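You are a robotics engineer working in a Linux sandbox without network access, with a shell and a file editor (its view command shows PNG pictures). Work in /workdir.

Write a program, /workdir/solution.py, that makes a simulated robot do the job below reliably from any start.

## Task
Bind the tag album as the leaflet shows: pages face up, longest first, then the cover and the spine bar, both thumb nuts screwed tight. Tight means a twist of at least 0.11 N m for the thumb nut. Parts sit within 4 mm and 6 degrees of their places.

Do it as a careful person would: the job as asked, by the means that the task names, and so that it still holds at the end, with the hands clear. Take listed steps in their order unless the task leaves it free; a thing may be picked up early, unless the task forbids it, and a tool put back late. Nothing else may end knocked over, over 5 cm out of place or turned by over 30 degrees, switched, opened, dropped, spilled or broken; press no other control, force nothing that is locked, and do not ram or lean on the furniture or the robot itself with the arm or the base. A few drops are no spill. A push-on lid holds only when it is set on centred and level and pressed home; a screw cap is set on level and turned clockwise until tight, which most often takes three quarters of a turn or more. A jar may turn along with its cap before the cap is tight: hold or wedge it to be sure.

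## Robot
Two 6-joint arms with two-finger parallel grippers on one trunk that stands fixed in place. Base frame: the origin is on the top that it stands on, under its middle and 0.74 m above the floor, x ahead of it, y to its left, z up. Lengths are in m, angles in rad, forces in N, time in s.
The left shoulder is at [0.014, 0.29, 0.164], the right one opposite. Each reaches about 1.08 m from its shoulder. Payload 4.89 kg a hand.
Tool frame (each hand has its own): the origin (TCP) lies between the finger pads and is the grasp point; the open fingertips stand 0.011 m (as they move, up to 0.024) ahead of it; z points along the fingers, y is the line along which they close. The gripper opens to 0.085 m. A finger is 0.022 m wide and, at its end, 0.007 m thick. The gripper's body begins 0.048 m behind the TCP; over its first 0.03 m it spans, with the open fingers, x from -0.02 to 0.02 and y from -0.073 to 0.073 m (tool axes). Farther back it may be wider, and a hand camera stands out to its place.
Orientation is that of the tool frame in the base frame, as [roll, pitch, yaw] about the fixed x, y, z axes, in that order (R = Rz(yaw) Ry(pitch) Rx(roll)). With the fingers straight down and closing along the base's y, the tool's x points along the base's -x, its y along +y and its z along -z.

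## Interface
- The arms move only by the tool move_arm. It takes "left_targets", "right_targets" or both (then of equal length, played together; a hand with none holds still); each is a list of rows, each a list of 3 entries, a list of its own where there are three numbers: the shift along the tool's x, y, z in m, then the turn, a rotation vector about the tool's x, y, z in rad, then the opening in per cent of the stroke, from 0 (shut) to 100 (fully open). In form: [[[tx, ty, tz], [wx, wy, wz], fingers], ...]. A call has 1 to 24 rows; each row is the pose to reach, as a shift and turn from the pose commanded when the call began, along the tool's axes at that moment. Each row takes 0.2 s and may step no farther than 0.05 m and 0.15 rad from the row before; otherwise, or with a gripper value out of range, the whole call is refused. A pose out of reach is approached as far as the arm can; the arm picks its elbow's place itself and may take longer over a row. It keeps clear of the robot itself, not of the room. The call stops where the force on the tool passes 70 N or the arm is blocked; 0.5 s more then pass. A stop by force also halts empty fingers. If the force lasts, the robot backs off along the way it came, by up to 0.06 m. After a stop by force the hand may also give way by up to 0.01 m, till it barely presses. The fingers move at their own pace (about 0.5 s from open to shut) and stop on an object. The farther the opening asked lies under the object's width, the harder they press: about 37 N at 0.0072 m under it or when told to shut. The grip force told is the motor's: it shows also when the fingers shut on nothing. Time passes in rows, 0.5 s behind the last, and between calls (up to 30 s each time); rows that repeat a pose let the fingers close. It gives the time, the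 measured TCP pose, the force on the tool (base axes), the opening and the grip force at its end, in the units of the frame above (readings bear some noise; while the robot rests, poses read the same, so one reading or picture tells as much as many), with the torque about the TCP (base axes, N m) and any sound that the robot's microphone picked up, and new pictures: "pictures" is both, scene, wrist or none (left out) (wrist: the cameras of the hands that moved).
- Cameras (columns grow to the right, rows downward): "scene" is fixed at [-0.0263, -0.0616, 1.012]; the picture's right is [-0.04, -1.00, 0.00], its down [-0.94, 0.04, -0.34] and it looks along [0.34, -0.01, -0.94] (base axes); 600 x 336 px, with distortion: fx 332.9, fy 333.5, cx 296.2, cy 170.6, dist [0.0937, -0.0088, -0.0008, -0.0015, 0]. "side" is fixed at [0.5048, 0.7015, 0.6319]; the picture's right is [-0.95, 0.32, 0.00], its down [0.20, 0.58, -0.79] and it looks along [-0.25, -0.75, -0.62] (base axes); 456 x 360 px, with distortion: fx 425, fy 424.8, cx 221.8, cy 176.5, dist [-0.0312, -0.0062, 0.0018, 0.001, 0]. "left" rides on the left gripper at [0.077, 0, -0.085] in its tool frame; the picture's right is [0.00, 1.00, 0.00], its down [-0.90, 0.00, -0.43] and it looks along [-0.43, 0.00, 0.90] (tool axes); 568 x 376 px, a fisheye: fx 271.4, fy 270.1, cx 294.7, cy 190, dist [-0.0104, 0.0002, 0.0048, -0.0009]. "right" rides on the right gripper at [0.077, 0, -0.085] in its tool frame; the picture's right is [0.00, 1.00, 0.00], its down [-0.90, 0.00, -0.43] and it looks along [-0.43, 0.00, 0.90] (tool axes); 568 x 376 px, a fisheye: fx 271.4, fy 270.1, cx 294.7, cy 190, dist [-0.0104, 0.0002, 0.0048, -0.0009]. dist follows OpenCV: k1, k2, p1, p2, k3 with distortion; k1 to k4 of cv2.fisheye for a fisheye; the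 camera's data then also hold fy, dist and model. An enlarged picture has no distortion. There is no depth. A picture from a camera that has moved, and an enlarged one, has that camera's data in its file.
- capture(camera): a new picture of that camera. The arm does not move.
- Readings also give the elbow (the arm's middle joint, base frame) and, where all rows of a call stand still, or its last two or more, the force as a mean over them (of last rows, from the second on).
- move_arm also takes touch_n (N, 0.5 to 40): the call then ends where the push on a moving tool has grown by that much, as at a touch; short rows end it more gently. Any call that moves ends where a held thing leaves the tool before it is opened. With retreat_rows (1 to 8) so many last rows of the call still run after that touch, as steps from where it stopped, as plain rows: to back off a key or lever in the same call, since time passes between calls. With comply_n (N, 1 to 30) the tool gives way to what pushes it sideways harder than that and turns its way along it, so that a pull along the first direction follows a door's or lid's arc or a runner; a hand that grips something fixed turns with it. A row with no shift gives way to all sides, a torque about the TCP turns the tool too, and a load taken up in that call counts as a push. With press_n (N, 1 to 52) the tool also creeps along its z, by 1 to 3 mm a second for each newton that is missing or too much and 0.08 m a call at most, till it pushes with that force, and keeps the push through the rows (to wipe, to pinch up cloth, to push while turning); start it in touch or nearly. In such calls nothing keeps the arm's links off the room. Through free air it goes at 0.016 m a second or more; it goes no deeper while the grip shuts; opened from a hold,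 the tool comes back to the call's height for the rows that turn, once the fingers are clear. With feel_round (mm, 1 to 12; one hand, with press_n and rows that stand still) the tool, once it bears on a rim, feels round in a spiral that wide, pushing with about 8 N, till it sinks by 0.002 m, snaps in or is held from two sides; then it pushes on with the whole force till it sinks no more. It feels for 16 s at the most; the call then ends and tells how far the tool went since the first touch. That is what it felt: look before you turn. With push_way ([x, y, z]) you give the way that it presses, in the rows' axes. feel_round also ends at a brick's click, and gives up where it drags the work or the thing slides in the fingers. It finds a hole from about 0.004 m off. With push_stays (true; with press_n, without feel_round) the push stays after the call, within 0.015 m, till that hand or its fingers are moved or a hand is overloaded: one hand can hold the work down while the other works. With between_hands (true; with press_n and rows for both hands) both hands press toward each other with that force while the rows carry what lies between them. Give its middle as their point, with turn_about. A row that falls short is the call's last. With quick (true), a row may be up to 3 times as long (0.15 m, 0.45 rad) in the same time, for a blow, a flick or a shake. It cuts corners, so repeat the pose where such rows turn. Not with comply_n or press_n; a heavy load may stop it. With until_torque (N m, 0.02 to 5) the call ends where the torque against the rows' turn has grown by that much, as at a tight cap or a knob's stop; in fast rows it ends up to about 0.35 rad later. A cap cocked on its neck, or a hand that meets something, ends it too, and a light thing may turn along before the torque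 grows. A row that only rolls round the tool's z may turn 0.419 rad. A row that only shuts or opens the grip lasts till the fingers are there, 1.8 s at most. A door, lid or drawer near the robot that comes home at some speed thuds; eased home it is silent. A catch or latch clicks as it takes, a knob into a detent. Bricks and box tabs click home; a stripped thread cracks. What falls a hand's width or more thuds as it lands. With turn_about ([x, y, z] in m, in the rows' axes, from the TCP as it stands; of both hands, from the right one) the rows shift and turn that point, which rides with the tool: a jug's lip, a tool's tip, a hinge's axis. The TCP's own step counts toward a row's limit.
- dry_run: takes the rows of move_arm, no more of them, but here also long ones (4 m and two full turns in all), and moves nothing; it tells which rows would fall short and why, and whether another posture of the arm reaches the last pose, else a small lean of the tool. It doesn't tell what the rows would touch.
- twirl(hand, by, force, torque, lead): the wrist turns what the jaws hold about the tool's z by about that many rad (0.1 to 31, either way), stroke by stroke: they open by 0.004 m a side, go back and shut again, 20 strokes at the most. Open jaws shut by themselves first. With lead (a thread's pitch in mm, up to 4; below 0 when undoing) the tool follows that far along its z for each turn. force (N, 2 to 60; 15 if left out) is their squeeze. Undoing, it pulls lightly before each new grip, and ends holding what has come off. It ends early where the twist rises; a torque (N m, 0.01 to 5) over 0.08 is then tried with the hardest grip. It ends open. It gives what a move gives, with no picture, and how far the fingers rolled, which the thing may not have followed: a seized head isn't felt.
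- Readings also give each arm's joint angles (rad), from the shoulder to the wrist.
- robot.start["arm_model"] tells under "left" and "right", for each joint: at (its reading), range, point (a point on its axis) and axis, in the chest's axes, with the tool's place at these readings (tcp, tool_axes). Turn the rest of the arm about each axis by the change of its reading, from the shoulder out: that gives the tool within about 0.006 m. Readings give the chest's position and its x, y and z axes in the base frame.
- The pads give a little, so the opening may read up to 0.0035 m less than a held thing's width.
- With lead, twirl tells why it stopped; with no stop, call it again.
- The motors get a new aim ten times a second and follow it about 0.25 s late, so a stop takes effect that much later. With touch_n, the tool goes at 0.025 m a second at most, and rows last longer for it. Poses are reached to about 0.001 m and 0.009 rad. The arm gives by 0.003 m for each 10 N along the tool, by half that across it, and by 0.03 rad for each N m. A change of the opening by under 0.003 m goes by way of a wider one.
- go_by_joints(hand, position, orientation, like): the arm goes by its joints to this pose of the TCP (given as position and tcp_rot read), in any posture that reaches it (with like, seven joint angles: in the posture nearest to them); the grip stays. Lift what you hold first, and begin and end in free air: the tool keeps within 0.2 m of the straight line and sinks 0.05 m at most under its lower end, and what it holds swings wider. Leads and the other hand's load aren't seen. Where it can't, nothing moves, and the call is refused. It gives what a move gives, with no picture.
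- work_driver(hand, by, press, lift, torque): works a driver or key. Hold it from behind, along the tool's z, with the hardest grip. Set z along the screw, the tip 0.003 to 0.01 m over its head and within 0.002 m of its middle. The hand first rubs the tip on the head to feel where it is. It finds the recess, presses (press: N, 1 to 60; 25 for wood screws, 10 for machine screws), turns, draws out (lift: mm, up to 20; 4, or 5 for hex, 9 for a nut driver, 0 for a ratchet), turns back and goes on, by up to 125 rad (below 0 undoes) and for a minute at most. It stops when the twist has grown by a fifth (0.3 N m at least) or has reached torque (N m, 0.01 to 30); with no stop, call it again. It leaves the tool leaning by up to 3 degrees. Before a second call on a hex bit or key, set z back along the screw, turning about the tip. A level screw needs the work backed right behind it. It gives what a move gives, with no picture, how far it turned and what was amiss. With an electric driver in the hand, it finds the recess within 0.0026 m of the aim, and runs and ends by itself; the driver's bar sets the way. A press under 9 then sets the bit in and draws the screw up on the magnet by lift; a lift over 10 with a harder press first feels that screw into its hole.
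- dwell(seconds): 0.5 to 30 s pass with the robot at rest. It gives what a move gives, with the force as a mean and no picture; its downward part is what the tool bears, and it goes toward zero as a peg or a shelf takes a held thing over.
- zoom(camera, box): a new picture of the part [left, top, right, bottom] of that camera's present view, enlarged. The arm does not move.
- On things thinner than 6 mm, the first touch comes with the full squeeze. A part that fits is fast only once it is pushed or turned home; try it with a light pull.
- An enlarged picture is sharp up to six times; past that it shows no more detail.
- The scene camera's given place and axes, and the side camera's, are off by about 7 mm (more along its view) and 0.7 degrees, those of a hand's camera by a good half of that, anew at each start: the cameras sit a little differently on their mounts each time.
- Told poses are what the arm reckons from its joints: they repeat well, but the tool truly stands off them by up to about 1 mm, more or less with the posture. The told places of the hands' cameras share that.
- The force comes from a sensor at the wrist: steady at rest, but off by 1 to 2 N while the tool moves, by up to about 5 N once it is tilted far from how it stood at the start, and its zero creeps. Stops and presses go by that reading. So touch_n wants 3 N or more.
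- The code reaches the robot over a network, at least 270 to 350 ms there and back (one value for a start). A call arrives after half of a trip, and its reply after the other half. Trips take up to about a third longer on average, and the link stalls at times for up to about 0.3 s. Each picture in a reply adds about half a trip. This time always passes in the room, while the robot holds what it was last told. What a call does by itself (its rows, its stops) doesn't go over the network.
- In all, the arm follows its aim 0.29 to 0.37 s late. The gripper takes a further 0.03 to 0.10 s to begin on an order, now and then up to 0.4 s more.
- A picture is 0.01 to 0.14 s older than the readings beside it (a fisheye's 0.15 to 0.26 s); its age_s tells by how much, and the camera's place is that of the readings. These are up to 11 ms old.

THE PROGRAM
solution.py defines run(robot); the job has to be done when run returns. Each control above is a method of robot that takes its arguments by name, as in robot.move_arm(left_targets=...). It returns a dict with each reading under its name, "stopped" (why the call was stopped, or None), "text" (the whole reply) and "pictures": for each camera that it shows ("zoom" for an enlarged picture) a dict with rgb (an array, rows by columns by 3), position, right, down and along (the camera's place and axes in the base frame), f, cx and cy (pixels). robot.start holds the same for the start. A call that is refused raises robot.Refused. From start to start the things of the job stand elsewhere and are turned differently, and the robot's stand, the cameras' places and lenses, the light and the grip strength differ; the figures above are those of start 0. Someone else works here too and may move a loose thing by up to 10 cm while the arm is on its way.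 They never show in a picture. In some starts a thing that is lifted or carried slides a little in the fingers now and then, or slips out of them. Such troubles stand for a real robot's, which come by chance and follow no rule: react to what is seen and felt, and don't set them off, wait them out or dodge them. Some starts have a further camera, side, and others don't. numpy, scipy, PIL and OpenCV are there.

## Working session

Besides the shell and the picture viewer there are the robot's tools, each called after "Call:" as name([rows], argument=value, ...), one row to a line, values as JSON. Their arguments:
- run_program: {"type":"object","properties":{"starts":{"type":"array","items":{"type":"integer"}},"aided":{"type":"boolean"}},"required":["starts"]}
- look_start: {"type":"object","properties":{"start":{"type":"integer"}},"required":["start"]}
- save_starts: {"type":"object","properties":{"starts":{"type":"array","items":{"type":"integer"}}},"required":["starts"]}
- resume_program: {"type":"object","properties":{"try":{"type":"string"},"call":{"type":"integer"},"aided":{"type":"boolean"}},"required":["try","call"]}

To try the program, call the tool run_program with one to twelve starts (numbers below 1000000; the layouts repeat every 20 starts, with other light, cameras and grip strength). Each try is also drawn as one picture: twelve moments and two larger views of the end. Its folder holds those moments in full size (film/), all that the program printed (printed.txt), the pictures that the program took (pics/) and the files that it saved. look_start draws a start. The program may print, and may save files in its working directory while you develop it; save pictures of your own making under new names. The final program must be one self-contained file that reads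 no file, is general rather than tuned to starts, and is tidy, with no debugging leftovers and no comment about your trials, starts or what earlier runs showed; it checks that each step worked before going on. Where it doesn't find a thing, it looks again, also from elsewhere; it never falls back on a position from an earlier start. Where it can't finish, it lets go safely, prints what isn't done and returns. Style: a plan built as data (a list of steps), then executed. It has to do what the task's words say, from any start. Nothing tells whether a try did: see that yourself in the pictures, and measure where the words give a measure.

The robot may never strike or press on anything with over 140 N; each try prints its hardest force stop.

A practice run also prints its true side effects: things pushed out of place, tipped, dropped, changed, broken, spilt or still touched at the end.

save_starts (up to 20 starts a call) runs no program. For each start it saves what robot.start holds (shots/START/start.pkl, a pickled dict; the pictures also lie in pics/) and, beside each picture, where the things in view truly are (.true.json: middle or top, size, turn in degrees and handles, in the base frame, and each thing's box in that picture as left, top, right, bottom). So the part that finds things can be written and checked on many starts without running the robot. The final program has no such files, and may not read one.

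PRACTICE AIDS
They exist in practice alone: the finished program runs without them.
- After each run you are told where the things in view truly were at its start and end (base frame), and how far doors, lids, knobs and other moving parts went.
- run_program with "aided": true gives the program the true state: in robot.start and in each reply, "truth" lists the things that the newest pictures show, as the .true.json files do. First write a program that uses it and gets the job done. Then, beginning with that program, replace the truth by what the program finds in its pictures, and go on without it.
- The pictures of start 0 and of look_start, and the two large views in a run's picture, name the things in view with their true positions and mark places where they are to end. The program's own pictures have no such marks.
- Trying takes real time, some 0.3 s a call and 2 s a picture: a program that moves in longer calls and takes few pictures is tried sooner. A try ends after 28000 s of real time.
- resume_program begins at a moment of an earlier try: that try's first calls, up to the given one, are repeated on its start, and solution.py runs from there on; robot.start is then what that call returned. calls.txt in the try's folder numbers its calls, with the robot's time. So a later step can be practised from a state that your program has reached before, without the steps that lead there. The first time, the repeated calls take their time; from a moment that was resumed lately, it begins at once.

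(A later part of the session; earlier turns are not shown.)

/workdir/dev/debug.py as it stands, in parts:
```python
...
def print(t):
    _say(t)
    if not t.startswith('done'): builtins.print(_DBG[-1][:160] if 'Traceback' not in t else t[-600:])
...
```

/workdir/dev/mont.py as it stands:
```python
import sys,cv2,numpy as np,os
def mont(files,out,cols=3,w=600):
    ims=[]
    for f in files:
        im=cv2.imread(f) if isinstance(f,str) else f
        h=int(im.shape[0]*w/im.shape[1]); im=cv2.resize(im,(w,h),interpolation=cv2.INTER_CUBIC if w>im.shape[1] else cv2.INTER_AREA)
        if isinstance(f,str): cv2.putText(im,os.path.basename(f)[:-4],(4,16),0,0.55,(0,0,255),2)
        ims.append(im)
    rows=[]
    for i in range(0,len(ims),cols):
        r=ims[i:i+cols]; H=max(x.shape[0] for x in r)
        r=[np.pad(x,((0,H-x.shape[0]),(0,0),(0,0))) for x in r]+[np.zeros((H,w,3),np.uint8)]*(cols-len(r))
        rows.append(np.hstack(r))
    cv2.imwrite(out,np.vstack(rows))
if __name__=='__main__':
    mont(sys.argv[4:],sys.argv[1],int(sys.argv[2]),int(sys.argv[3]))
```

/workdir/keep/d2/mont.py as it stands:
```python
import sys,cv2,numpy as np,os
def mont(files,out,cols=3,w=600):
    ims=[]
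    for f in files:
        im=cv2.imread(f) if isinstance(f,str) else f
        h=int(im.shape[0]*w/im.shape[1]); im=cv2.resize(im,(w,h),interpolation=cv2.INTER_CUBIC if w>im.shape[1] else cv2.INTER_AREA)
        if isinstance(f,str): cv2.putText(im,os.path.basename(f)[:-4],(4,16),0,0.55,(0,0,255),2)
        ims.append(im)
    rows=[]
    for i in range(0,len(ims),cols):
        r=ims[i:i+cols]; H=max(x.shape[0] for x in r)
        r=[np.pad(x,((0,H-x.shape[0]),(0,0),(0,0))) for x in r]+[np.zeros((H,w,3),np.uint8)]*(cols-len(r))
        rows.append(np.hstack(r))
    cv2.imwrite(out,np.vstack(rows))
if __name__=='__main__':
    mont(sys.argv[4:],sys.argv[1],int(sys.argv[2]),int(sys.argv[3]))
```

Call:
run_program(starts=[11000,11101,11202,11303,11404,11505,11606,11707,11808,11909,12010,12115])

```text
start 11000: the program ran to its end; ended at 894 s after 408 calls; force stops 0; side effects: none; picture: runs/038_start11000/film.png
truly, at the start (base frame, m): album page middle [0.205, -0.17, 0.019], turned -90.0 degrees; album page middle [0.305, 0.26, 0.019], turned -90.0 degrees; album page middle [0.405, -0.17, 0.019], turned -90.0 degrees; album page middle [0.205, 0.26, 0.019], turned -90.0 degrees; album page middle [0.305, -0.17, 0.019], turned -90.0 degrees; album page middle [0.405, 0.26, 0.019], turned -90.0 degrees; album cover middle [0.39, 0.045, 0.019], turned -90.0 degrees; spine bar middle [0.195, 0.095, 0.019], turned 0.0 degrees; thumb nut middle [0.057, 0.08, 0.007], turned 95.0 degrees; thumb nut middle [0.221, -0.05, 0.015], turned 7.0 degrees; tag album leaflet middle [0.57, 0.045, 0.133], turned -90.0 degrees; green paper pad middle [0.585, -0.3, 0.008], turned -89.0 degrees; orange paper pad middle [0.585, -0.47, 0.013], turned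 -89.0 degrees; tag album board middle [0.305, 0.045, 0.009], turned -90.0 degrees; album back middle [0.275, 0.045, 0.031], turned -90.0 degrees; white paper pad middle [0.585, 0.39, 0.015], turned -91.0 degrees
truly, at the end (base frame, m): album page middle [0.276, 0.05, 0.016], turned -90.0 degrees; album page middle [0.276, 0.056, 0.02], turned -90.0 degrees; album page middle [0.276, 0.06, 0.024], turned -90.0 degrees; album page middle [0.277, 0.065, 0.028], turned -90.0 degrees; album page middle [0.277, 0.071, 0.032], turned -89.0 degrees; album page middle [0.277, 0.076, 0.036], turned -89.0 degrees; album cover middle [0.276, 0.081, 0.04], turned -89.0 degrees; spine bar middle [0.275, 0.119, 0.044], turned -90.0 degrees; thumb nut middle [0.258, 0.119, 0.053], turned -35.0 degrees; thumb nut middle [0.294, 0.119, 0.053], turned -4.0 degrees; green paper pad middle [0.585, -0.3, 0.008], turned -89.0 degrees; tag album leaflet middle [0.57, 0.045, 0.133], turned -90.0 degrees; tag album board middle [0.305, 0.045, 0.009], turned -90.0 degrees; album back middle [0.275, 0.046, 0.031], turned -90.0 degrees; orange paper pad middle [0.585, -0.47, 0.013], turned -89.0 degrees
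done: make room for one hand to work
done: calibrate the right hand's camera
done: find the parts
done: measure the back with the right hand
done: calibrate the left hand's camera
done: measure the back with the left hand
done: put page 1 on the posts
done: put page 2 on the posts
done: put page 3 on the posts
done: put page 4 on the posts
done: put page 5 on the posts
done: put page 6 on the posts
done: put the cover on
done: put the spine bar on
done: screw the first nut tight
done: screw the second nut tight
done: check the first nut again
done: take the hand away

start 11101: the program ran to its end; ended at 906 s after 395 calls; force stops 0; side effects: none; picture: runs/038_start11101/film.png
truly, at the start (base frame, m): album page middle [0.255, -0.12, 0.019], turned -90.0 degrees; album page middle [0.355, 0.31, 0.019], turned -90.0 degrees; album page middle [0.455, -0.12, 0.019], turned -90.0 degrees; album page middle [0.255, 0.31, 0.019], turned -90.0 degrees; album page middle [0.355, -0.12, 0.019], turned -90.0 degrees; album page middle [0.455, 0.31, 0.019], turned -90.0 degrees; album cover middle [0.44, 0.095, 0.019], turned -90.0 degrees; spine bar middle [0.245, 0.145, 0.019], turned 0.0 degrees; thumb nut middle [0.134, -0.035, 0.007], turned 129.0 degrees; thumb nut middle [0.161, -0.108, 0.007], turned -83.0 degrees; tag album leaflet middle [0.62, 0.095, 0.133], turned -90.0 degrees; tag album board middle [0.355, 0.095, 0.009], turned -90.0 degrees; album back middle [0.325, 0.095, 0.031], turned -90.0 degrees; green paper pad middle [0.635, -0.25, 0.008], turned -90.0 degrees; white paper pad middle [0.635, 0.44, 0.015], turned -91.0 degrees; orange paper pad middle [0.635, -0.42, 0.013], turned -89.0 degrees
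truly, at the end (base frame, m): album page middle [0.325, 0.1, 0.016], turned -91.0 degrees; album page middle [0.325, 0.105, 0.02], turned -91.0 degrees; album page middle [0.325, 0.11, 0.024], turned -91.0 degrees; album page middle [0.324, 0.115, 0.028], turned -91.0 degrees; album page middle [0.325, 0.12, 0.032], turned -91.0 degrees; album page middle [0.324, 0.125, 0.036], turned -91.0 degrees; album cover middle [0.325, 0.13, 0.04], turned -91.0 degrees; spine bar middle [0.325, 0.168, 0.044], turned -90.0 degrees; thumb nut middle [0.343, 0.168, 0.053], turned -142.0 degrees; thumb nut middle [0.307, 0.168, 0.053], turned -89.0 degrees; green paper pad middle [0.635, -0.25, 0.008], turned -90.0 degrees; tag album board middle [0.355, 0.095, 0.009], turned -90.0 degrees; album back middle [0.325, 0.095, 0.031], turned -90.0 degrees; tag album leaflet middle [0.62, 0.095, 0.133], turned -90.0 degrees; orange paper pad middle [0.635, -0.42, 0.013], turned -89.0 degrees
done: make room for one hand to work
done: calibrate the right hand's camera
done: find the parts
done: measure the back with the right hand
done: calibrate the left hand's camera
done: measure the back with the left hand
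done: put page 1 on the posts
done: put page 2 on the posts
done: put page 3 on the posts
done: put page 4 on the posts
done: put page 5 on the posts
done: put page 6 on the posts
done: put the cover on
done: put the spine bar on
done: screw the first nut tight
done: screw the second nut tight
done: check the first nut again
done: take the hand away

start 11202: the program ran to its end; ended at 879 s after 379 calls; force stops 0; side effects: none; picture: runs/038_start11202/film.png
truly, at the start (base frame, m): album page middle [0.255, -0.17, 0.019], turned -90.0 degrees; album page middle [0.355, 0.26, 0.019], turned -90.0 degrees; album page middle [0.455, -0.17, 0.019], turned -90.0 degrees; album page middle [0.255, 0.26, 0.019], turned -90.0 degrees; album page middle [0.355, -0.17, 0.019], turned -90.0 degrees; album page middle [0.455, 0.26, 0.019], turned -90.0 degrees; album cover middle [0.44, 0.045, 0.019], turned -90.0 degrees; spine bar middle [0.245, 0.095, 0.019], turned 0.0 degrees; thumb nut middle [0.263, -0.052, 0.015], turned 60.0 degrees; thumb nut middle [0.23, 0.148, 0.015], turned 175.0 degrees; tag album leaflet middle [0.62, 0.045, 0.133], turned -90.0 degrees; green paper pad middle [0.635, -0.3, 0.008], turned -89.0 degrees; orange paper pad middle [0.635, -0.47, 0.013], turned -89.0 degrees; tag album board middle [0.355, 0.045, 0.009], turned -90.0 degrees; album back middle [0.325, 0.045, 0.031], turned -90.0 degrees
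truly, at the end (base frame, m): album page middle [0.325, 0.051, 0.016], turned -90.0 degrees; album page middle [0.325, 0.055, 0.02], turned -90.0 degrees; album page middle [0.326, 0.061, 0.024], turned -90.0 degrees; album page middle [0.326, 0.066, 0.028], turned -90.0 degrees; album page middle [0.326, 0.071, 0.032], turned -90.0 degrees; album page middle [0.326, 0.076, 0.036], turned -90.0 degrees; album cover middle [0.326, 0.081, 0.04], turned -90.0 degrees; spine bar middle [0.325, 0.118, 0.044], turned -90.0 degrees; thumb nut middle [0.343, 0.118, 0.053], turned 35.0 degrees; thumb nut middle [0.307, 0.119, 0.053], turned 5.0 degrees; tag album board middle [0.355, 0.045, 0.009], turned -90.0 degrees; album back middle [0.325, 0.046, 0.031], turned -90.0 degrees; green paper pad middle [0.635, -0.3, 0.008], turned -89.0 degrees; tag album leaflet middle [0.62, 0.045, 0.133], turned -90.0 degrees
done: make room for one hand to work
done: calibrate the right hand's camera
done: find the parts
done: measure the back with the right hand
done: calibrate the left hand's camera
done: measure the back with the left hand
done: put page 1 on the posts
done: put page 2 on the posts
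done: put page 3 on the posts
done: put page 4 on the posts
done: put page 5 on the posts
done: put page 6 on the posts
done: put the cover on
done: put the spine bar on
done: screw the first nut tight
done: screw the second nut tight
done: check the first nut again
done: take the hand away

start 11303: the program ran to its end; ended at 914 s after 422 calls; force stops 0; side effects: none; picture: runs/038_start11303/film.png
truly, at the start (base frame, m): album page middle [0.255, -0.12, 0.019], turned -90.0 degrees; album page middle [0.355, 0.31, 0.019], turned -90.0 degrees; album page middle [0.455, -0.12, 0.019], turned -90.0 degrees; album page middle [0.255, 0.31, 0.019], turned -90.0 degrees; album page middle [0.355, -0.12, 0.019], turned -90.0 degrees; album page middle [0.455, 0.31, 0.019], turned -90.0 degrees; album cover middle [0.44, 0.095, 0.019], turned -90.0 degrees; spine bar middle [0.245, 0.145, 0.019], turned 0.0 degrees; thumb nut middle [0.382, 0.074, 0.015], turned -52.0 degrees; thumb nut middle [0.166, 0.039, 0.007], turned 175.0 degrees; tag album leaflet middle [0.62, 0.095, 0.133], turned -90.0 degrees; green paper pad middle [0.635, -0.25, 0.008], turned -90.0 degrees; orange paper pad middle [0.635, -0.42, 0.013], turned -89.0 degrees; tag album board middle [0.355, 0.095, 0.009], turned -90.0 degrees; album back middle [0.325, 0.095, 0.031], turned -90.0 degrees; white paper pad middle [0.635, 0.44, 0.015], turned -91.0 degrees
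truly, at the end (base frame, m): album page middle [0.325, 0.099, 0.016], turned -90.0 degrees; album page middle [0.325, 0.104, 0.02], turned -90.0 degrees; album page middle [0.325, 0.11, 0.024], turned -91.0 degrees; album page middle [0.325, 0.115, 0.028], turned -90.0 degrees; album page middle [0.326, 0.12, 0.032], turned -90.0 degrees; album page middle [0.325, 0.125, 0.036], turned -90.0 degrees; album cover middle [0.325, 0.13, 0.04], turned -92.0 degrees; spine bar middle [0.326, 0.167, 0.044], turned -91.0 degrees; thumb nut middle [0.308, 0.168, 0.053], turned -105.0 degrees; thumb nut middle [0.344, 0.167, 0.053], turned 144.0 degrees; green paper pad middle [0.635, -0.25, 0.008], turned -90.0 degrees; tag album board middle [0.355, 0.095, 0.009], turned -90.0 degrees; album back middle [0.325, 0.095, 0.031], turned -90.0 degrees; tag album leaflet middle [0.62, 0.095, 0.133], turned -90.0 degrees; orange paper pad middle [0.635, -0.42, 0.013], turned -89.0 degrees
done: make room for one hand to work
done: calibrate the right hand's camera
done: find the parts
done: measure the back with the right hand
done: calibrate the left hand's camera
done: measure the back with the left hand
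done: put page 1 on the posts
done: put page 2 on the posts
done: put page 3 on the posts
done: put page 4 on the posts
done: put page 5 on the posts
done: put page 6 on the posts
done: put the cover on
done: put the spine bar on
done: screw the first nut tight
trouble (screw the second nut tight): something is in the fingers' way
done: screw the second nut tight
done: check the first nut again
done: take the hand away

start 11404: the program ran to its end; ended at 834 s after 373 calls; force stops 0; side effects: none; picture: runs/038_start11404/film.png
truly, at the start (base frame, m): album page middle [0.255, -0.12, 0.019], turned -90.0 degrees; album page middle [0.355, 0.31, 0.019], turned -90.0 degrees; album page middle [0.455, -0.12, 0.019], turned -90.0 degrees; album page middle [0.255, 0.31, 0.019], turned -90.0 degrees; album page middle [0.355, -0.12, 0.019], turned -90.0 degrees; album page middle [0.455, 0.31, 0.019], turned -90.0 degrees; album cover middle [0.44, 0.095, 0.019], turned -90.0 degrees; spine bar middle [0.245, 0.145, 0.019], turned 0.0 degrees; thumb nut middle [0.146, 0.087, 0.007], turned -102.0 degrees; thumb nut middle [0.213, 0.053, 0.015], turned 6.0 degrees; green paper pad middle [0.635, -0.25, 0.008], turned -90.0 degrees; tag album leaflet middle [0.62, 0.095, 0.133], turned -90.0 degrees; orange paper pad middle [0.635, -0.42, 0.013], turned -89.0 degrees; white paper pad middle [0.635, 0.44, 0.015], turned -91.0 degrees; tag album board middle [0.355, 0.095, 0.009], turned -90.0 degrees; album back middle [0.325, 0.095, 0.031], turned -90.0 degrees
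truly, at the end (base frame, m): album page middle [0.326, 0.1, 0.016], turned -90.0 degrees; album page middle [0.326, 0.105, 0.02], turned -90.0 degrees; album page middle [0.326, 0.11, 0.024], turned -90.0 degrees; album page middle [0.326, 0.115, 0.028], turned -90.0 degrees; album page middle [0.327, 0.12, 0.032], turned -89.0 degrees; album page middle [0.327, 0.125, 0.036], turned -89.0 degrees; album cover middle [0.327, 0.13, 0.04], turned -89.0 degrees; spine bar middle [0.326, 0.168, 0.044], turned -89.0 degrees; thumb nut middle [0.308, 0.168, 0.053], turned -145.0 degrees; thumb nut middle [0.344, 0.168, 0.053], turned -18.0 degrees; green paper pad middle [0.635, -0.25, 0.008], turned -90.0 degrees; tag album board middle [0.355, 0.095, 0.009], turned -90.0 degrees; album back middle [0.325, 0.095, 0.031], turned -90.0 degrees; tag album leaflet middle [0.62, 0.095, 0.133], turned -90.0 degrees; orange paper pad middle [0.635, -0.42, 0.013], turned -89.0 degrees
done: make room for one hand to work
done: calibrate the right hand's camera
done: find the parts
done: measure the back with the right hand
done: calibrate the left hand's camera
done: measure the back with the left hand
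done: put page 1 on the posts
done: put page 2 on the posts
done: put page 3 on the posts
done: put page 4 on the posts
done: put page 5 on the posts
done: put page 6 on the posts
done: put the cover on
done: put the spine bar on
done: screw the first nut tight
done: screw the second nut tight
done: check the first nut again
done: take the hand away

start 11505: the program ran to its end; ended at 890 s after 405 calls; force stops 0; side effects: none; picture: runs/038_start11505/film.png
truly, at the start (base frame, m): album page middle [0.255, -0.12, 0.019], turned -90.0 degrees; album page middle [0.355, 0.31, 0.019], turned -90.0 degrees; album page middle [0.455, -0.12, 0.019], turned -90.0 degrees; album page middle [0.255, 0.31, 0.019], turned -90.0 degrees; album page middle [0.355, -0.12, 0.019], turned -90.0 degrees; album page middle [0.455, 0.31, 0.019], turned -90.0 degrees; album cover middle [0.44, 0.095, 0.019], turned -90.0 degrees; spine bar middle [0.245, 0.145, 0.019], turned 0.0 degrees; thumb nut middle [0.171, -0.082, 0.007], turned 146.0 degrees; thumb nut middle [0.388, 0.004, 0.015], turned 62.0 degrees; tag album leaflet middle [0.62, 0.095, 0.133], turned -90.0 degrees; green paper pad middle [0.635, -0.25, 0.008], turned -89.0 degrees; orange paper pad middle [0.635, -0.42, 0.013], turned -89.0 degrees; tag album board middle [0.355, 0.095, 0.009], turned -90.0 degrees; album back middle [0.325, 0.095, 0.031], turned -90.0 degrees; white paper pad middle [0.635, 0.44, 0.015], turned -91.0 degrees
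truly, at the end (base frame, m): album page middle [0.325, 0.101, 0.016], turned -90.0 degrees; album page middle [0.325, 0.106, 0.02], turned -91.0 degrees; album page middle [0.325, 0.111, 0.024], turned -91.0 degrees; album page middle [0.325, 0.115, 0.028], turned -90.0 degrees; album page middle [0.325, 0.121, 0.032], turned -91.0 degrees; album page middle [0.324, 0.125, 0.036], turned -91.0 degrees; album cover middle [0.325, 0.13, 0.04], turned -91.0 degrees; spine bar middle [0.325, 0.168, 0.044], turned -91.0 degrees; thumb nut middle [0.307, 0.169, 0.053], turned -170.0 degrees; thumb nut middle [0.343, 0.168, 0.053], turned 19.0 degrees; green paper pad middle [0.635, -0.25, 0.008], turned -89.0 degrees; tag album board middle [0.355, 0.095, 0.009], turned -90.0 degrees; album back middle [0.325, 0.096, 0.031], turned -90.0 degrees; tag album leaflet middle [0.62, 0.095, 0.133], turned -90.0 degrees; orange paper pad middle [0.635, -0.42, 0.013], turned -89.0 degrees
done: make room for one hand to work
done: calibrate the right hand's camera
done: find the parts
done: measure the back with the right hand
done: calibrate the left hand's camera
done: measure the back with the left hand
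done: put page 1 on the posts
done: put page 2 on the posts
done: put page 3 on the posts
done: put page 4 on the posts
done: put page 5 on the posts
done: put page 6 on the posts
done: put the cover on
done: put the spine bar on
done: screw the first nut tight
done: screw the second nut tight
done: check the first nut again
done: take the hand away

start 11606: the program ran to its end; ended at 885 s after 402 calls; force stops 0; side effects: none; picture: runs/038_start11606/film.png
truly, at the start (base frame, m): album page middle [0.255, -0.12, 0.019], turned -90.0 degrees; album page middle [0.355, 0.31, 0.019], turned -90.0 degrees; album page middle [0.455, -0.12, 0.019], turned -90.0 degrees; album page middle [0.255, 0.31, 0.019], turned -90.0 degrees; album page middle [0.355, -0.12, 0.019], turned -90.0 degrees; album page middle [0.455, 0.31, 0.019], turned -90.0 degrees; album cover middle [0.44, 0.095, 0.019], turned -90.0 degrees; spine bar middle [0.245, 0.145, 0.019], turned 0.0 degrees; thumb nut middle [0.156, 0.169, 0.007], turned -85.0 degrees; thumb nut middle [0.185, -0.011, 0.01], turned -40.0 degrees; tag album leaflet middle [0.62, 0.095, 0.133], turned -90.0 degrees; green paper pad middle [0.635, -0.25, 0.008], turned -90.0 degrees; white paper pad middle [0.635, 0.44, 0.015], turned -91.0 degrees; orange paper pad middle [0.635, -0.42, 0.013], turned -89.0 degrees; tag album board middle [0.355, 0.095, 0.009], turned -90.0 degrees; album back middle [0.325, 0.095, 0.031], turned -90.0 degrees
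truly, at the end (base frame, m): album page middle [0.326, 0.1, 0.016], turned -90.0 degrees; album page middle [0.325, 0.105, 0.02], turned -90.0 degrees; album page middle [0.325, 0.109, 0.024], turned -90.0 degrees; album page middle [0.325, 0.115, 0.028], turned -90.0 degrees; album page middle [0.325, 0.12, 0.032], turned -91.0 degrees; album page middle [0.325, 0.124, 0.036], turned -90.0 degrees; album cover middle [0.325, 0.129, 0.04], turned -91.0 degrees; spine bar middle [0.326, 0.167, 0.044], turned -90.0 degrees; thumb nut middle [0.307, 0.168, 0.053], turned -126.0 degrees; thumb nut middle [0.343, 0.167, 0.053], turned 52.0 degrees; green paper pad middle [0.635, -0.25, 0.008], turned -90.0 degrees; tag album board middle [0.355, 0.095, 0.009], turned -90.0 degrees; album back middle [0.325, 0.095, 0.031], turned -90.0 degrees; tag album leaflet middle [0.62, 0.095, 0.133], turned -90.0 degrees; orange paper pad middle [0.635, -0.42, 0.013], turned -89.0 degrees
done: make room for one hand to work
done: calibrate the right hand's camera
done: find the parts
done: measure the back with the right hand
done: calibrate the left hand's camera
done: measure the back with the left hand
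done: put page 1 on the posts
done: put page 2 on the posts
done: put page 3 on the posts
done: put page 4 on the posts
done: put page 5 on the posts
done: put page 6 on the posts
done: put the cover on
done: put the spine bar on
done: screw the first nut tight
done: screw the second nut tight
done: check the first nut again
done: take the hand away

start 11707: the program ran to its end; ended at 909 s after 390 calls; force stops 0; side effects: none; picture: runs/038_start11707/film.png
truly, at the start (base frame, m): album page middle [0.255, -0.12, 0.019], turned -90.0 degrees; album page middle [0.355, 0.31, 0.019], turned -90.0 degrees; album page middle [0.455, -0.12, 0.019], turned -90.0 degrees; album page middle [0.255, 0.31, 0.019], turned -90.0 degrees; album page middle [0.355, -0.12, 0.019], turned -90.0 degrees; album page middle [0.455, 0.31, 0.019], turned -90.0 degrees; album cover middle [0.44, 0.095, 0.019], turned -90.0 degrees; spine bar middle [0.245, 0.145, 0.019], turned 0.0 degrees; thumb nut middle [0.165, -0.098, 0.007], turned -172.0 degrees; thumb nut middle [0.368, -0.018, 0.015], turned 1.0 degrees; tag album leaflet middle [0.62, 0.095, 0.133], turned -90.0 degrees; green paper pad middle [0.635, -0.25, 0.008], turned -89.0 degrees; orange paper pad middle [0.635, -0.42, 0.013], turned -89.0 degrees; tag album board middle [0.355, 0.095, 0.009], turned -90.0 degrees; album back middle [0.325, 0.095, 0.031], turned -90.0 degrees; white paper pad middle [0.635, 0.44, 0.015], turned -91.0 degrees
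truly, at the end (base frame, m): album page middle [0.324, 0.099, 0.016], turned -91.0 degrees; album page middle [0.325, 0.104, 0.02], turned -91.0 degrees; album page middle [0.324, 0.11, 0.024], turned -92.0 degrees; album page middle [0.323, 0.115, 0.028], turned -92.0 degrees; album page middle [0.324, 0.119, 0.032], turned -91.0 degrees; album page middle [0.324, 0.125, 0.036], turned -92.0 degrees; album cover middle [0.323, 0.13, 0.04], turned -92.0 degrees; spine bar middle [0.324, 0.168, 0.044], turned -92.0 degrees; thumb nut middle [0.307, 0.168, 0.053], turned -169.0 degrees; thumb nut middle [0.343, 0.168, 0.053], turned -24.0 degrees; green paper pad middle [0.635, -0.25, 0.008], turned -89.0 degrees; tag album board middle [0.355, 0.095, 0.009], turned -90.0 degrees; album back middle [0.325, 0.095, 0.031], turned -90.0 degrees; tag album leaflet middle [0.62, 0.095, 0.133], turned -90.0 degrees; orange paper pad middle [0.635, -0.42, 0.013], turned -89.0 degrees
done: make room for one hand to work
done: calibrate the right hand's camera
done: find the parts
done: measure the back with the right hand
done: calibrate the left hand's camera
done: measure the back with the left hand
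done: put page 1 on the posts
done: put page 2 on the posts
done: put page 3 on the posts
done: put page 4 on the posts
done: put page 5 on the posts
done: put page 6 on the posts
done: put the cover on
done: put the spine bar on
done: screw the first nut tight
done: screw the second nut tight
done: check the first nut again
done: take the hand away

start 11808: the program ran to its end; ended at 838 s after 349 calls; force stops 0; side effects: none; picture: runs/038_start11808/film.png
truly, at the start (base frame, m): album page middle [0.255, -0.12, 0.019], turned -90.0 degrees; album page middle [0.355, 0.31, 0.019], turned -90.0 degrees; album page middle [0.455, -0.12, 0.019], turned -90.0 degrees; album page middle [0.255, 0.31, 0.019], turned -90.0 degrees; album page middle [0.355, -0.12, 0.019], turned -90.0 degrees; album page middle [0.455, 0.31, 0.019], turned -90.0 degrees; album cover middle [0.44, 0.095, 0.019], turned -90.0 degrees; spine bar middle [0.245, 0.145, 0.019], turned 0.0 degrees; thumb nut middle [0.124, 0.032, 0.007], turned -7.0 degrees; thumb nut middle [0.226, 0.091, 0.015], turned -8.0 degrees; tag album leaflet middle [0.62, 0.095, 0.133], turned -90.0 degrees; green paper pad middle [0.635, -0.25, 0.008], turned -90.0 degrees; orange paper pad middle [0.635, -0.42, 0.013], turned -89.0 degrees; tag album board middle [0.355, 0.095, 0.009], turned -90.0 degrees; album back middle [0.325, 0.095, 0.031], turned -90.0 degrees
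truly, at the end (base frame, m): album page middle [0.326, 0.1, 0.016], turned -90.0 degrees; album page middle [0.325, 0.105, 0.02], turned -90.0 degrees; album page middle [0.326, 0.11, 0.024], turned -90.0 degrees; album page middle [0.325, 0.115, 0.028], turned -90.0 degrees; album page middle [0.325, 0.121, 0.032], turned -90.0 degrees; album page middle [0.325, 0.125, 0.036], turned -90.0 degrees; album cover middle [0.325, 0.13, 0.04], turned -90.0 degrees; spine bar middle [0.325, 0.168, 0.044], turned -89.0 degrees; thumb nut middle [0.307, 0.168, 0.053], turned 59.0 degrees; thumb nut middle [0.343, 0.168, 0.053], turned 177.0 degrees; green paper pad middle [0.635, -0.25, 0.008], turned -90.0 degrees; tag album board middle [0.355, 0.095, 0.009], turned -90.0 degrees; album back middle [0.325, 0.095, 0.031], turned -90.0 degrees; tag album leaflet middle [0.62, 0.095, 0.133], turned -90.0 degrees; orange paper pad middle [0.635, -0.42, 0.013], turned -89.0 degrees
done: make room for one hand to work
done: calibrate the right hand's camera
done: find the parts
done: measure the back with the right hand
done: calibrate the left hand's camera
done: measure the back with the left hand
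done: put page 1 on the posts
done: put page 2 on the posts
done: put page 3 on the posts
done: put page 4 on the posts
done: put page 5 on the posts
done: put page 6 on the posts
done: put the cover on
done: put the spine bar on
done: screw the first nut tight
done: screw the second nut tight
done: check the first nut again
done: take the hand away

start 11909: the program ran to its end; ended at 934 s after 409 calls; force stops 0; side effects: none; picture: runs/038_start11909/film.png
truly, at the start (base frame, m): album page middle [0.205, -0.17, 0.019], turned -90.0 degrees; album page middle [0.305, 0.26, 0.019], turned -90.0 degrees; album page middle [0.405, -0.17, 0.019], turned -90.0 degrees; album page middle [0.205, 0.26, 0.019], turned -90.0 degrees; album page middle [0.305, -0.17, 0.019], turned -90.0 degrees; album page middle [0.405, 0.26, 0.019], turned -90.0 degrees; album cover middle [0.39, 0.045, 0.019], turned -90.0 degrees; spine bar middle [0.195, 0.095, 0.019], turned 0.0 degrees; thumb nut middle [0.248, 0.166, 0.015], turned -37.0 degrees; thumb nut middle [0.089, 0.009, 0.007], turned -154.0 degrees; tag album leaflet middle [0.572, 0.029, 0.133], turned -90.0 degrees; green paper pad middle [0.585, -0.3, 0.008], turned -90.0 degrees; orange paper pad middle [0.585, -0.47, 0.013], turned -89.0 degrees; white paper pad middle [0.585, 0.39, 0.015], turned -91.0 degrees; tag album board middle [0.305, 0.045, 0.009], turned -90.0 degrees
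truly, at the end (base frame, m): album page middle [0.276, 0.05, 0.016], turned -90.0 degrees; album page middle [0.277, 0.054, 0.02], turned -90.0 degrees; album page middle [0.276, 0.06, 0.024], turned -90.0 degrees; album page middle [0.276, 0.064, 0.028], turned -90.0 degrees; album page middle [0.276, 0.069, 0.032], turned -89.0 degrees; album page middle [0.277, 0.075, 0.036], turned -89.0 degrees; album cover middle [0.276, 0.08, 0.04], turned -89.0 degrees; spine bar middle [0.276, 0.118, 0.044], turned -89.0 degrees; thumb nut middle [0.294, 0.117, 0.053], turned -78.0 degrees; thumb nut middle [0.258, 0.118, 0.053], turned -74.0 degrees; tag album leaflet middle [0.572, 0.029, 0.133], turned -90.0 degrees; green paper pad middle [0.585, -0.3, 0.008], turned -90.0 degrees; tag album board middle [0.305, 0.045, 0.009], turned -90.0 degrees; album back middle [0.275, 0.045, 0.031], turned -90.0 degrees; orange paper pad middle [0.585, -0.47, 0.013], turned -89.0 degrees
done: make room for one hand to work
done: calibrate the right hand's camera
done: find the parts
done: measure the back with the right hand
done: calibrate the left hand's camera
done: measure the back with the left hand
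done: put page 1 on the posts
done: put page 2 on the posts
done: put page 3 on the posts
done: put page 4 on the posts
done: put page 5 on the posts
done: put page 6 on the posts
done: put the cover on
done: put the spine bar on
done: screw the first nut tight
done: screw the second nut tight
done: check the first nut again
done: take the hand away

start 12010: the program ran to its end; ended at 925 s after 416 calls; force stops 0; side effects: none; picture: runs/038_start12010/film.png
truly, at the start (base frame, m): album page middle [0.255, -0.12, 0.019], turned -90.0 degrees; album page middle [0.355, 0.31, 0.019], turned -90.0 degrees; album page middle [0.455, -0.12, 0.019], turned -90.0 degrees; album page middle [0.255, 0.31, 0.019], turned -90.0 degrees; album page middle [0.355, -0.12, 0.019], turned -90.0 degrees; album page middle [0.455, 0.31, 0.019], turned -90.0 degrees; album cover middle [0.44, 0.095, 0.019], turned -90.0 degrees; spine bar middle [0.245, 0.145, 0.019], turned 0.0 degrees; thumb nut middle [0.444, 0.225, 0.015], turned -48.0 degrees; thumb nut middle [0.182, 0.174, 0.009], turned -95.0 degrees; green paper pad middle [0.635, -0.25, 0.008], turned -90.0 degrees; tag album leaflet middle [0.62, 0.095, 0.133], turned -90.0 degrees; orange paper pad middle [0.635, -0.42, 0.013], turned -89.0 degrees; white paper pad middle [0.635, 0.44, 0.015], turned -91.0 degrees; tag album board middle [0.355, 0.095, 0.009], turned -90.0 degrees; album back middle [0.325, 0.095, 0.031], turned -90.0 degrees
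truly, at the end (base frame, m): album page middle [0.325, 0.099, 0.016], turned -90.0 degrees; album page middle [0.325, 0.104, 0.02], turned -90.0 degrees; album page middle [0.325, 0.109, 0.024], turned -90.0 degrees; album page middle [0.325, 0.115, 0.028], turned -90.0 degrees; album page middle [0.325, 0.12, 0.032], turned -90.0 degrees; album page middle [0.325, 0.125, 0.036], turned -90.0 degrees; album cover middle [0.325, 0.13, 0.04], turned -90.0 degrees; spine bar middle [0.325, 0.167, 0.044], turned -90.0 degrees; thumb nut middle [0.307, 0.168, 0.053], turned -100.0 degrees; thumb nut middle [0.343, 0.167, 0.053], turned 142.0 degrees; green paper pad middle [0.635, -0.25, 0.008], turned -90.0 degrees; tag album board middle [0.355, 0.095, 0.009], turned -90.0 degrees; album back middle [0.325, 0.095, 0.031], turned -90.0 degrees; tag album leaflet middle [0.62, 0.095, 0.133], turned -90.0 degrees; orange paper pad middle [0.635, -0.42, 0.013], turned -89.0 degrees
done: make room for one hand to work
done: calibrate the right hand's camera
done: find the parts
done: measure the back with the right hand
done: calibrate the left hand's camera
done: measure the back with the left hand
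done: put page 1 on the posts
done: put page 2 on the posts
done: put page 3 on the posts
done: put page 4 on the posts
done: put page 5 on the posts
done: put page 6 on the posts
done: put the cover on
done: put the spine bar on
trouble (screw the first nut tight): the part slipped out of the fingers
done: screw the first nut tight
done: screw the second nut tight
done: check the first nut again
done: take the hand away

start 12115: the program ran to its end; ended at 1054 s after 522 calls; force stops 0; side effects: none; picture: runs/038_start12115/film.png
truly, at the start (base frame, m): album page middle [0.205, -0.12, 0.019], turned -90.0 degrees; album page middle [0.305, 0.31, 0.019], turned -90.0 degrees; album page middle [0.405, -0.12, 0.019], turned -90.0 degrees; album page middle [0.205, 0.31, 0.019], turned -90.0 degrees; album page middle [0.305, -0.12, 0.019], turned -90.0 degrees; album page middle [0.405, 0.31, 0.019], turned -90.0 degrees; album cover middle [0.39, 0.095, 0.019], turned -90.0 degrees; spine bar middle [0.195, 0.145, 0.019], turned 0.0 degrees; thumb nut middle [0.131, 0.177, 0.009], turned -131.0 degrees; thumb nut middle [0.095, 0.105, 0.007], turned 31.0 degrees; tag album leaflet middle [0.57, 0.095, 0.133], turned -90.0 degrees; green paper pad middle [0.585, -0.25, 0.008], turned -90.0 degrees; orange paper pad middle [0.585, -0.42, 0.013], turned -89.0 degrees; white paper pad middle [0.585, 0.44, 0.015], turned -91.0 degrees; tag album board middle [0.305, 0.095, 0.009], turned -90.0 degrees; album back middle [0.275, 0.095, 0.031], turned -90.0 degrees
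truly, at the end (base frame, m): album page middle [0.275, 0.1, 0.016], turned -90.0 degrees; album page middle [0.276, 0.106, 0.02], turned -90.0 degrees; album page middle [0.275, 0.111, 0.024], turned -90.0 degrees; album page middle [0.275, 0.116, 0.028], turned -91.0 degrees; album page middle [0.275, 0.121, 0.032], turned -91.0 degrees; album page middle [0.275, 0.126, 0.036], turned -90.0 degrees; album cover middle [0.275, 0.131, 0.04], turned -91.0 degrees; spine bar middle [0.276, 0.168, 0.044], turned -90.0 degrees; thumb nut middle [0.257, 0.169, 0.053], turned 45.0 degrees; thumb nut middle [0.293, 0.169, 0.053], turned -124.0 degrees; green paper pad middle [0.585, -0.25, 0.008], turned -90.0 degrees; tag album leaflet middle [0.57, 0.095, 0.133], turned -90.0 degrees; orange paper pad middle [0.585, -0.42, 0.013], turned -89.0 degrees; tag album board middle [0.305, 0.095, 0.009], turned -90.0 degrees; album back middle [0.275, 0.096, 0.031], turned -90.0 degrees
done: make room for one hand to work
done: calibrate the right hand's camera
done: find the parts
done: measure the back with the right hand
done: calibrate the left hand's camera
done: measure the back with the left hand
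done: put page 1 on the posts
done: put page 2 on the posts
done: put page 3 on the posts
done: put page 4 on the posts
done: put page 5 on the posts
done: put page 6 on the posts
done: put the cover on
done: put the spine bar on
trouble (screw the first nut tight): the part slipped out of the fingers
trouble (screw the first nut tight): the part slipped out of the fingers
done: screw the first nut tight
done: screw the second nut tight
done: check the first nut again
done: take the hand away
```

View /workdir/runs/038_start12115/film.png

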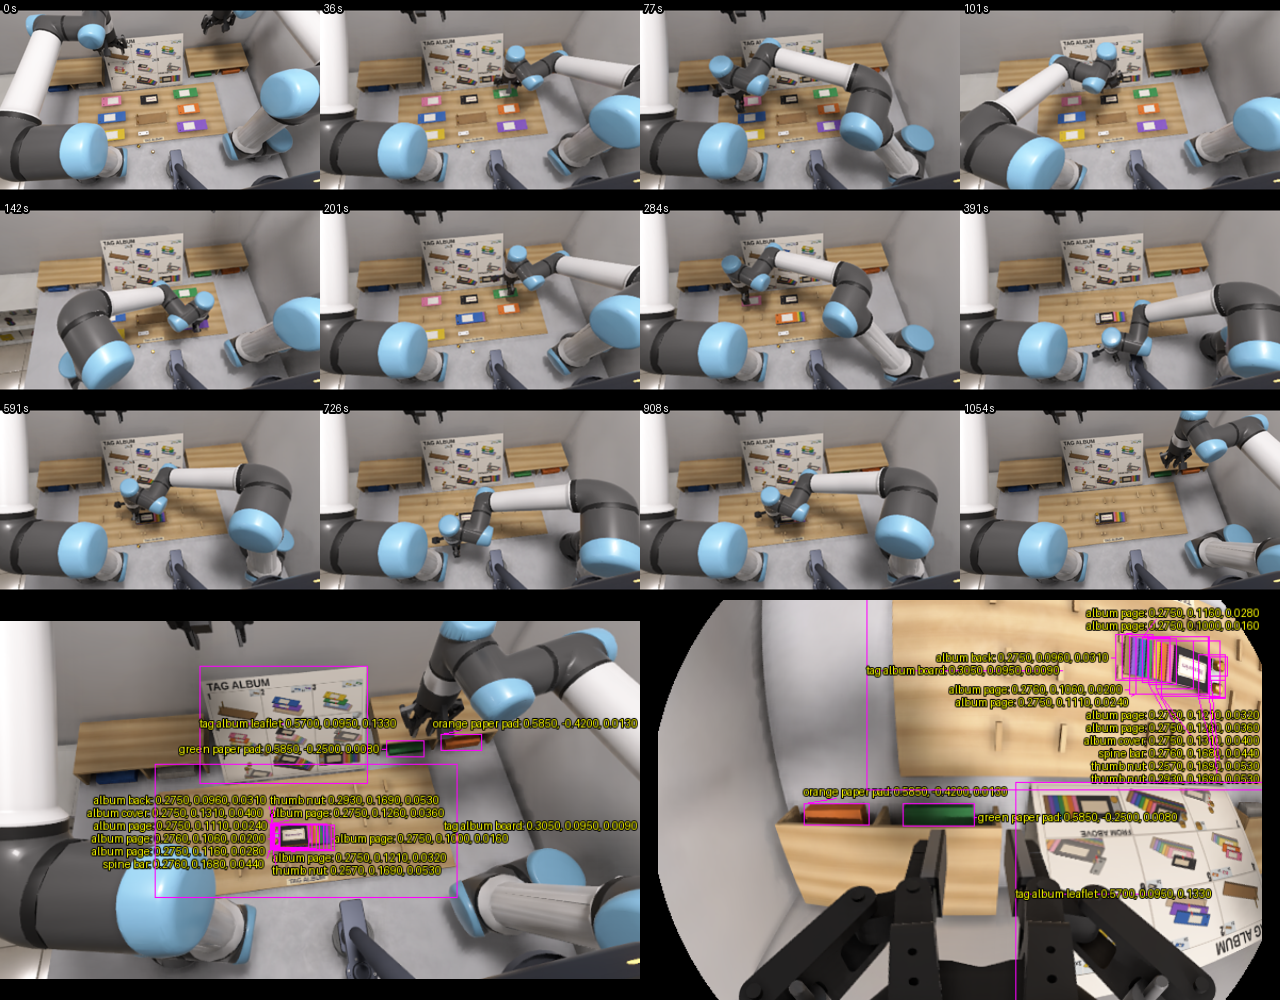

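```bash
cd /workdir && ls runs/038_start11303 && sed -n 285,345p runs/038_start11303/calls.txt | awk '{printf "%s:%s:%s  ", $1,$2,$4} END{print ""}'; ls runs/038_start11303/pics | grep png | tail -32 | tr '\n' ' '
```

```text
calls.txt
film
film.png
pics
printed.txt
solution.py
285:424.0:zoom  286:425.9:move_arm  287:428.1:move_arm  288:487.7:twirl  289:488.1:zoom  290:489.6:move_arm  291:560.5:twirl  292:560.8:zoom  293:563.0:move_arm  294:565.9:move_arm  295:567.3:dwell  296:568.6:dwell  297:569.9:dwell  298:571.7:move_arm  299:572.9:move_arm  300:574.0:move_arm  301:575.1:move_arm  302:576.4:move_arm  303:577.7:move_arm  304:578.8:move_arm  305:580.0:move_arm  306:581.2:move_arm  307:582.4:move_arm  308:583.6:move_arm  309:584.7:move_arm  310:585.9:move_arm  311:587.7:move_arm  312:609.8:twirl  313:610.2:zoom  314:613.5:move_arm  315:616.4:move_arm  316:617.8:dwell  317:619.1:dwell  318:620.4:dwell  319:622.1:move_arm  320:623.3:move_arm  321:625.0:move_arm  322:626.2:move_arm  323:629.1:move_arm  324:629.5:zoom  325:630.0:zoom  326:630.5:dry_run  327:632.2:move_arm  328:632.6:zoom  329:633.1:zoom  330:634.5:dry_run  331:636.0:move_arm  332:636.3:zoom  333:638.2:move_arm  334:639.6:move_arm  335:641.2:move_arm  336:643.0:move_arm  337:644.2:move_arm  338:645.3:move_arm  339:646.9:move_arm  340:647.3:zoom  341:649.0:move_arm  342:649.3:zoom  343:649.9:zoom  344:650.4:dry_run  345:652.0:move_arm  
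294_zoom.png 297_zoom.png 298_zoom.png 301_zoom.png 310_zoom.png 325_zoom.png 326_zoom.png 327_zoom.png 332_zoom.png 336_zoom.png 358_zoom.png 369_zoom.png 370_zoom.png 373_zoom.png 374_zoom.png 377_zoom.png 386_zoom.png 388_zoom.png 389_zoom.png 392_zoom.png 393_zoom.png 397_zoom.png 405_zoom.png 412_zoom.png 413_zoom.png 414_zoom.png 419_zoom.png 423_zoom.png 445_zoom.png 459_zoom.png 460_zoom.png 461_zoom.png 
```

```bash
cd /workdir && python3 dev/mont.py /tmp/m.png 5 360 runs/038_start11303/pics/{369,370,373,374,377,386,388,389,392,393,397,405,412,413,414}_zoom.png; sed -n 345,375p runs/038_start11303/calls.txt | awk '{printf "%s:%s:%s  ", $1,$2,$4} END{print ""}'
```

```text
345:652.0:move_arm  346:652.4:zoom  347:652.9:zoom  348:654.3:dry_run  349:656.2:move_arm  350:657.6:move_arm  351:657.9:zoom  352:659.9:move_arm  353:661.2:move_arm  354:663.4:move_arm  355:665.1:move_arm  356:665.5:dry_run  357:667.2:move_arm  358:669.7:move_arm  359:670.0:zoom  360:671.8:move_arm  361:673.7:move_arm  362:675.5:move_arm  363:676.8:move_arm  364:678.5:move_arm  365:678.8:zoom  366:679.3:zoom  367:679.9:zoom  368:681.6:move_arm  369:683.8:move_arm  370:743.9:twirl  371:744.2:zoom  372:745.8:move_arm  373:805.9:twirl  374:806.2:zoom  375:807.8:move_arm  
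```

View /tmp/m.png

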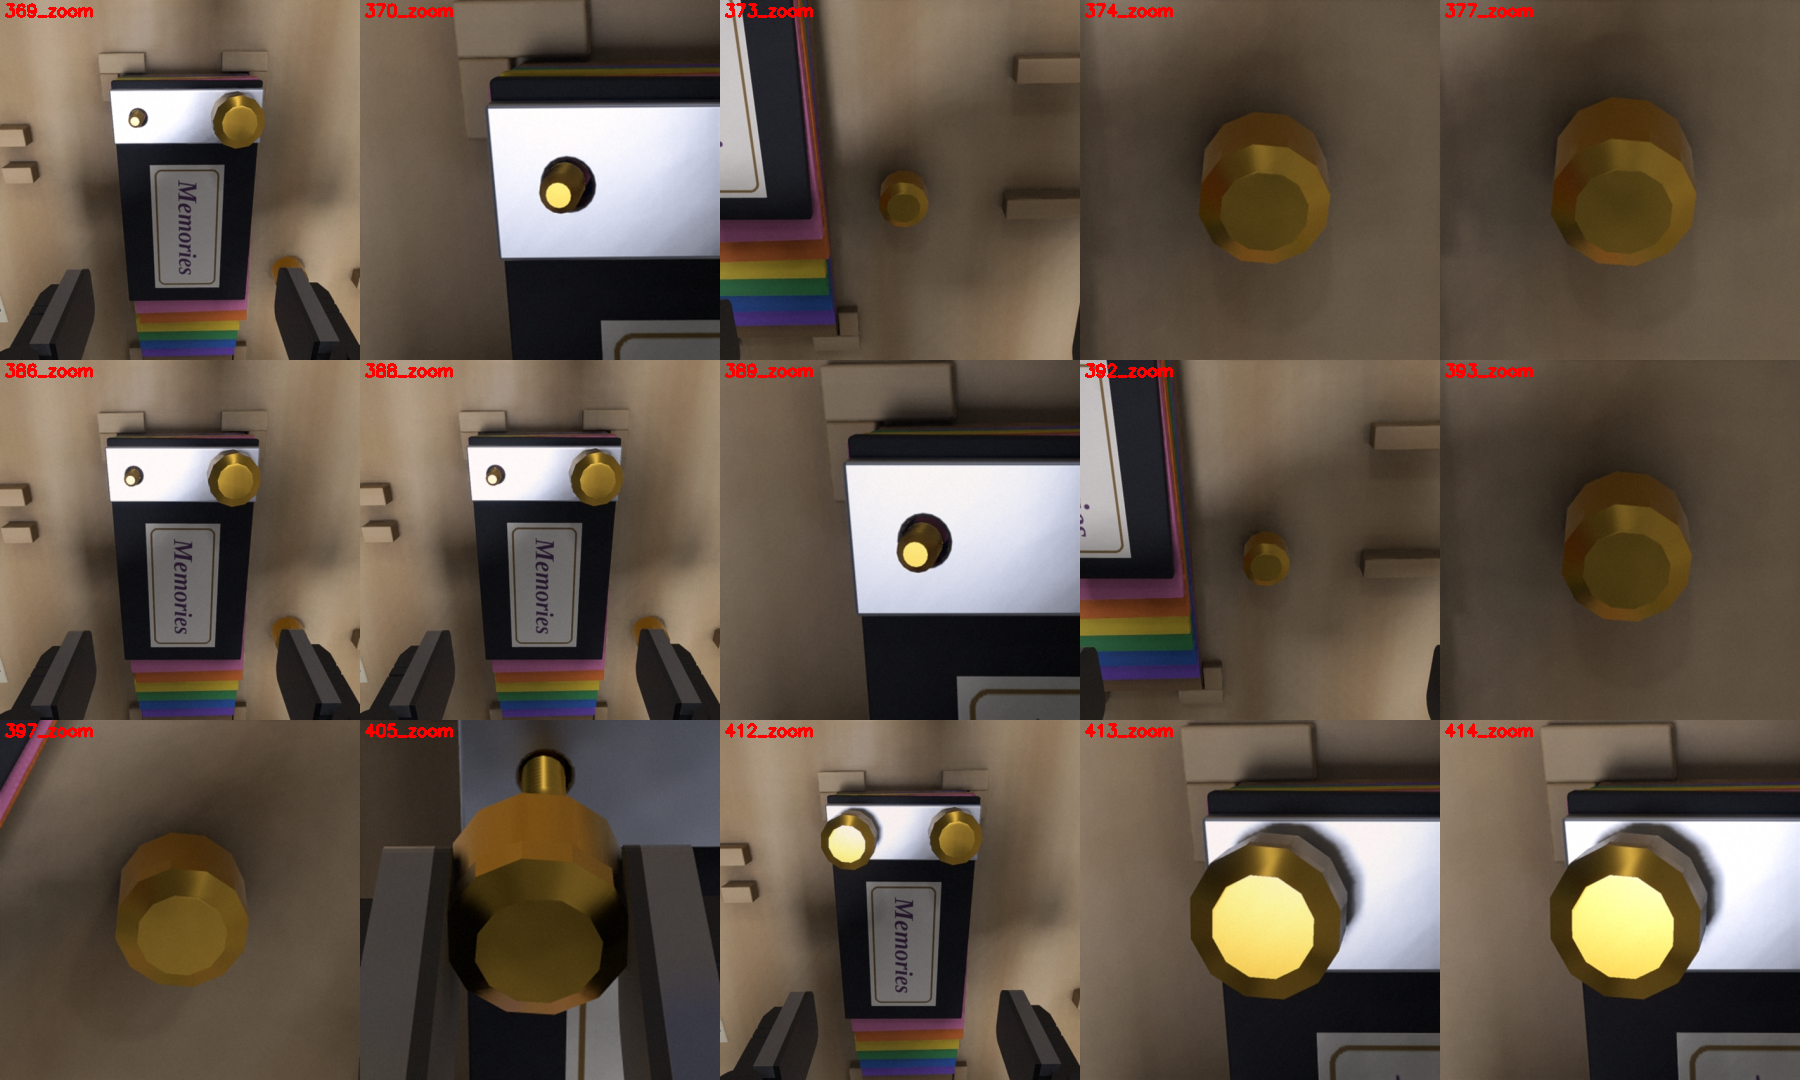

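```bash
cd /workdir && cat > solution.py <<'EOF'
def run(robot):
    print(robot.start["text"][:1500])
    for cam in ("right", "left", "scene", "side"):
        try:
            robot.capture(camera=cam)
        except robot.Refused:
            pass
EOF
```

```text
(no output)
```

Call:
resume_program(try="038_start11303", call=335)

```text
start 11303: the program ran to its end; ended at 643 s after 4 calls; force stops 0; side effects: album orange is still touched; picture: runs/039_start11303/film.png
truly, at the start (base frame, m): album page middle [0.255, -0.12, 0.019], turned -90.0 degrees; album page middle [0.355, 0.31, 0.019], turned -90.0 degrees; album page middle [0.455, -0.12, 0.019], turned -90.0 degrees; album page middle [0.255, 0.31, 0.019], turned -90.0 degrees; album page middle [0.355, -0.12, 0.019], turned -90.0 degrees; album page middle [0.455, 0.31, 0.019], turned -90.0 degrees; album cover middle [0.44, 0.095, 0.019], turned -90.0 degrees; spine bar middle [0.245, 0.145, 0.019], turned 0.0 degrees; thumb nut middle [0.382, 0.074, 0.015], turned -52.0 degrees; thumb nut middle [0.166, 0.039, 0.007], turned 175.0 degrees; tag album leaflet middle [0.62, 0.095, 0.133], turned -90.0 degrees; green paper pad middle [0.635, -0.25, 0.008], turned -90.0 degrees; orange paper pad middle [0.635, -0.42, 0.013], turned -89.0 degrees; tag album board middle [0.355, 0.095, 0.009], turned -90.0 degrees; album back middle [0.325, 0.095, 0.031], turned -90.0 degrees; white paper pad middle [0.635, 0.44, 0.015], turned -91.0 degrees
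truly, at the end (base frame, m): album page middle [0.324, 0.099, 0.016], turned -90.0 degrees; album page middle [0.324, 0.104, 0.02], turned -90.0 degrees; album page middle [0.325, 0.11, 0.024], turned -90.0 degrees; album page middle [0.325, 0.115, 0.028], turned -90.0 degrees; album page middle [0.326, 0.12, 0.032], turned -89.0 degrees; album page middle [0.325, 0.125, 0.036], turned -89.0 degrees; album cover middle [0.325, 0.13, 0.04], turned -90.0 degrees; spine bar middle [0.325, 0.167, 0.044], turned -90.0 degrees; thumb nut middle [0.382, 0.074, 0.015], turned -52.0 degrees; thumb nut middle [0.343, 0.168, 0.053], turned 145.0 degrees; tag album board middle [0.355, 0.095, 0.009], turned -90.0 degrees; album back middle [0.324, 0.095, 0.031], turned -90.0 degrees; tag album leaflet middle [0.62, 0.095, 0.133], turned -90.0 degrees; green paper pad middle [0.635, -0.25, 0.008], turned -90.0 degrees; white paper pad middle [0.635, 0.44, 0.015], turned -91.0 degrees
clock: 641.2
left_position: [0.4493, 0.1986, 0.5502]
left_tcp_rot: [3.14, -0.002, 3.138]
left_ft_force: [-0.1, 0.0, 0.8]
left_torque: [-0.03, -0.03, 0.01]
left_width: 0.0656
left_gripper_force: 0.0
left_joint angles: [0.215, -0.017, 0.0, 1.042, 1.023, 1.573, 0.209]
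left_elbow: [0.052, 0.4149, 0.5892]
right_position: [0.3822, 0.0742, 0.0477]
right_tcp_rot: [3.14, 0.004, 1.562]
right_ft_force: [1.4, -0.3, -0.7]
right_torque: [0.08, -0.08, -0.02]
right_width: 0.0275
right_gripper_force: 0.1
right_joint angles: [0.764, 0.438, 0.0, 1.854, 2.29, 1.574, 2.346]
right_elbow: [0.185, -0.2899, 0.549]
right joints allow a turn about the tool's z of: [0.698, -5.411]
chest position: [0.0003, -0.0, 0.164]
chest axes: [[1.0, 0.0, 0.0], [0.0, 1.0, 0.0], [0.0, 0.0, 1.0]]
stopped in row 4 (right hand): the force on the tool changed by as much as was asked; the commanded pose now lies on the row's line, as far along as the tool got
```

```bash
cd /workdir && cp keep/solution_038.py solution.py; ls runs | tail -1; ls runs/$(ls runs | tail -1)/pics
```

```text
039_start11303
382_right.json
382_right.png
383_left.json
383_left.png
385_scene.json
385_scene.png
386_side.json
386_side.png
```

```bash
cd /workdir && python3 dev/mont.py /tmp/m.png 2 800 runs/039_start11303/pics/{382_right,386_side}.png; md5sum solution.py
```

```text
a98730f6d43079b6daae99fbdc4b78bd  solution.py
```

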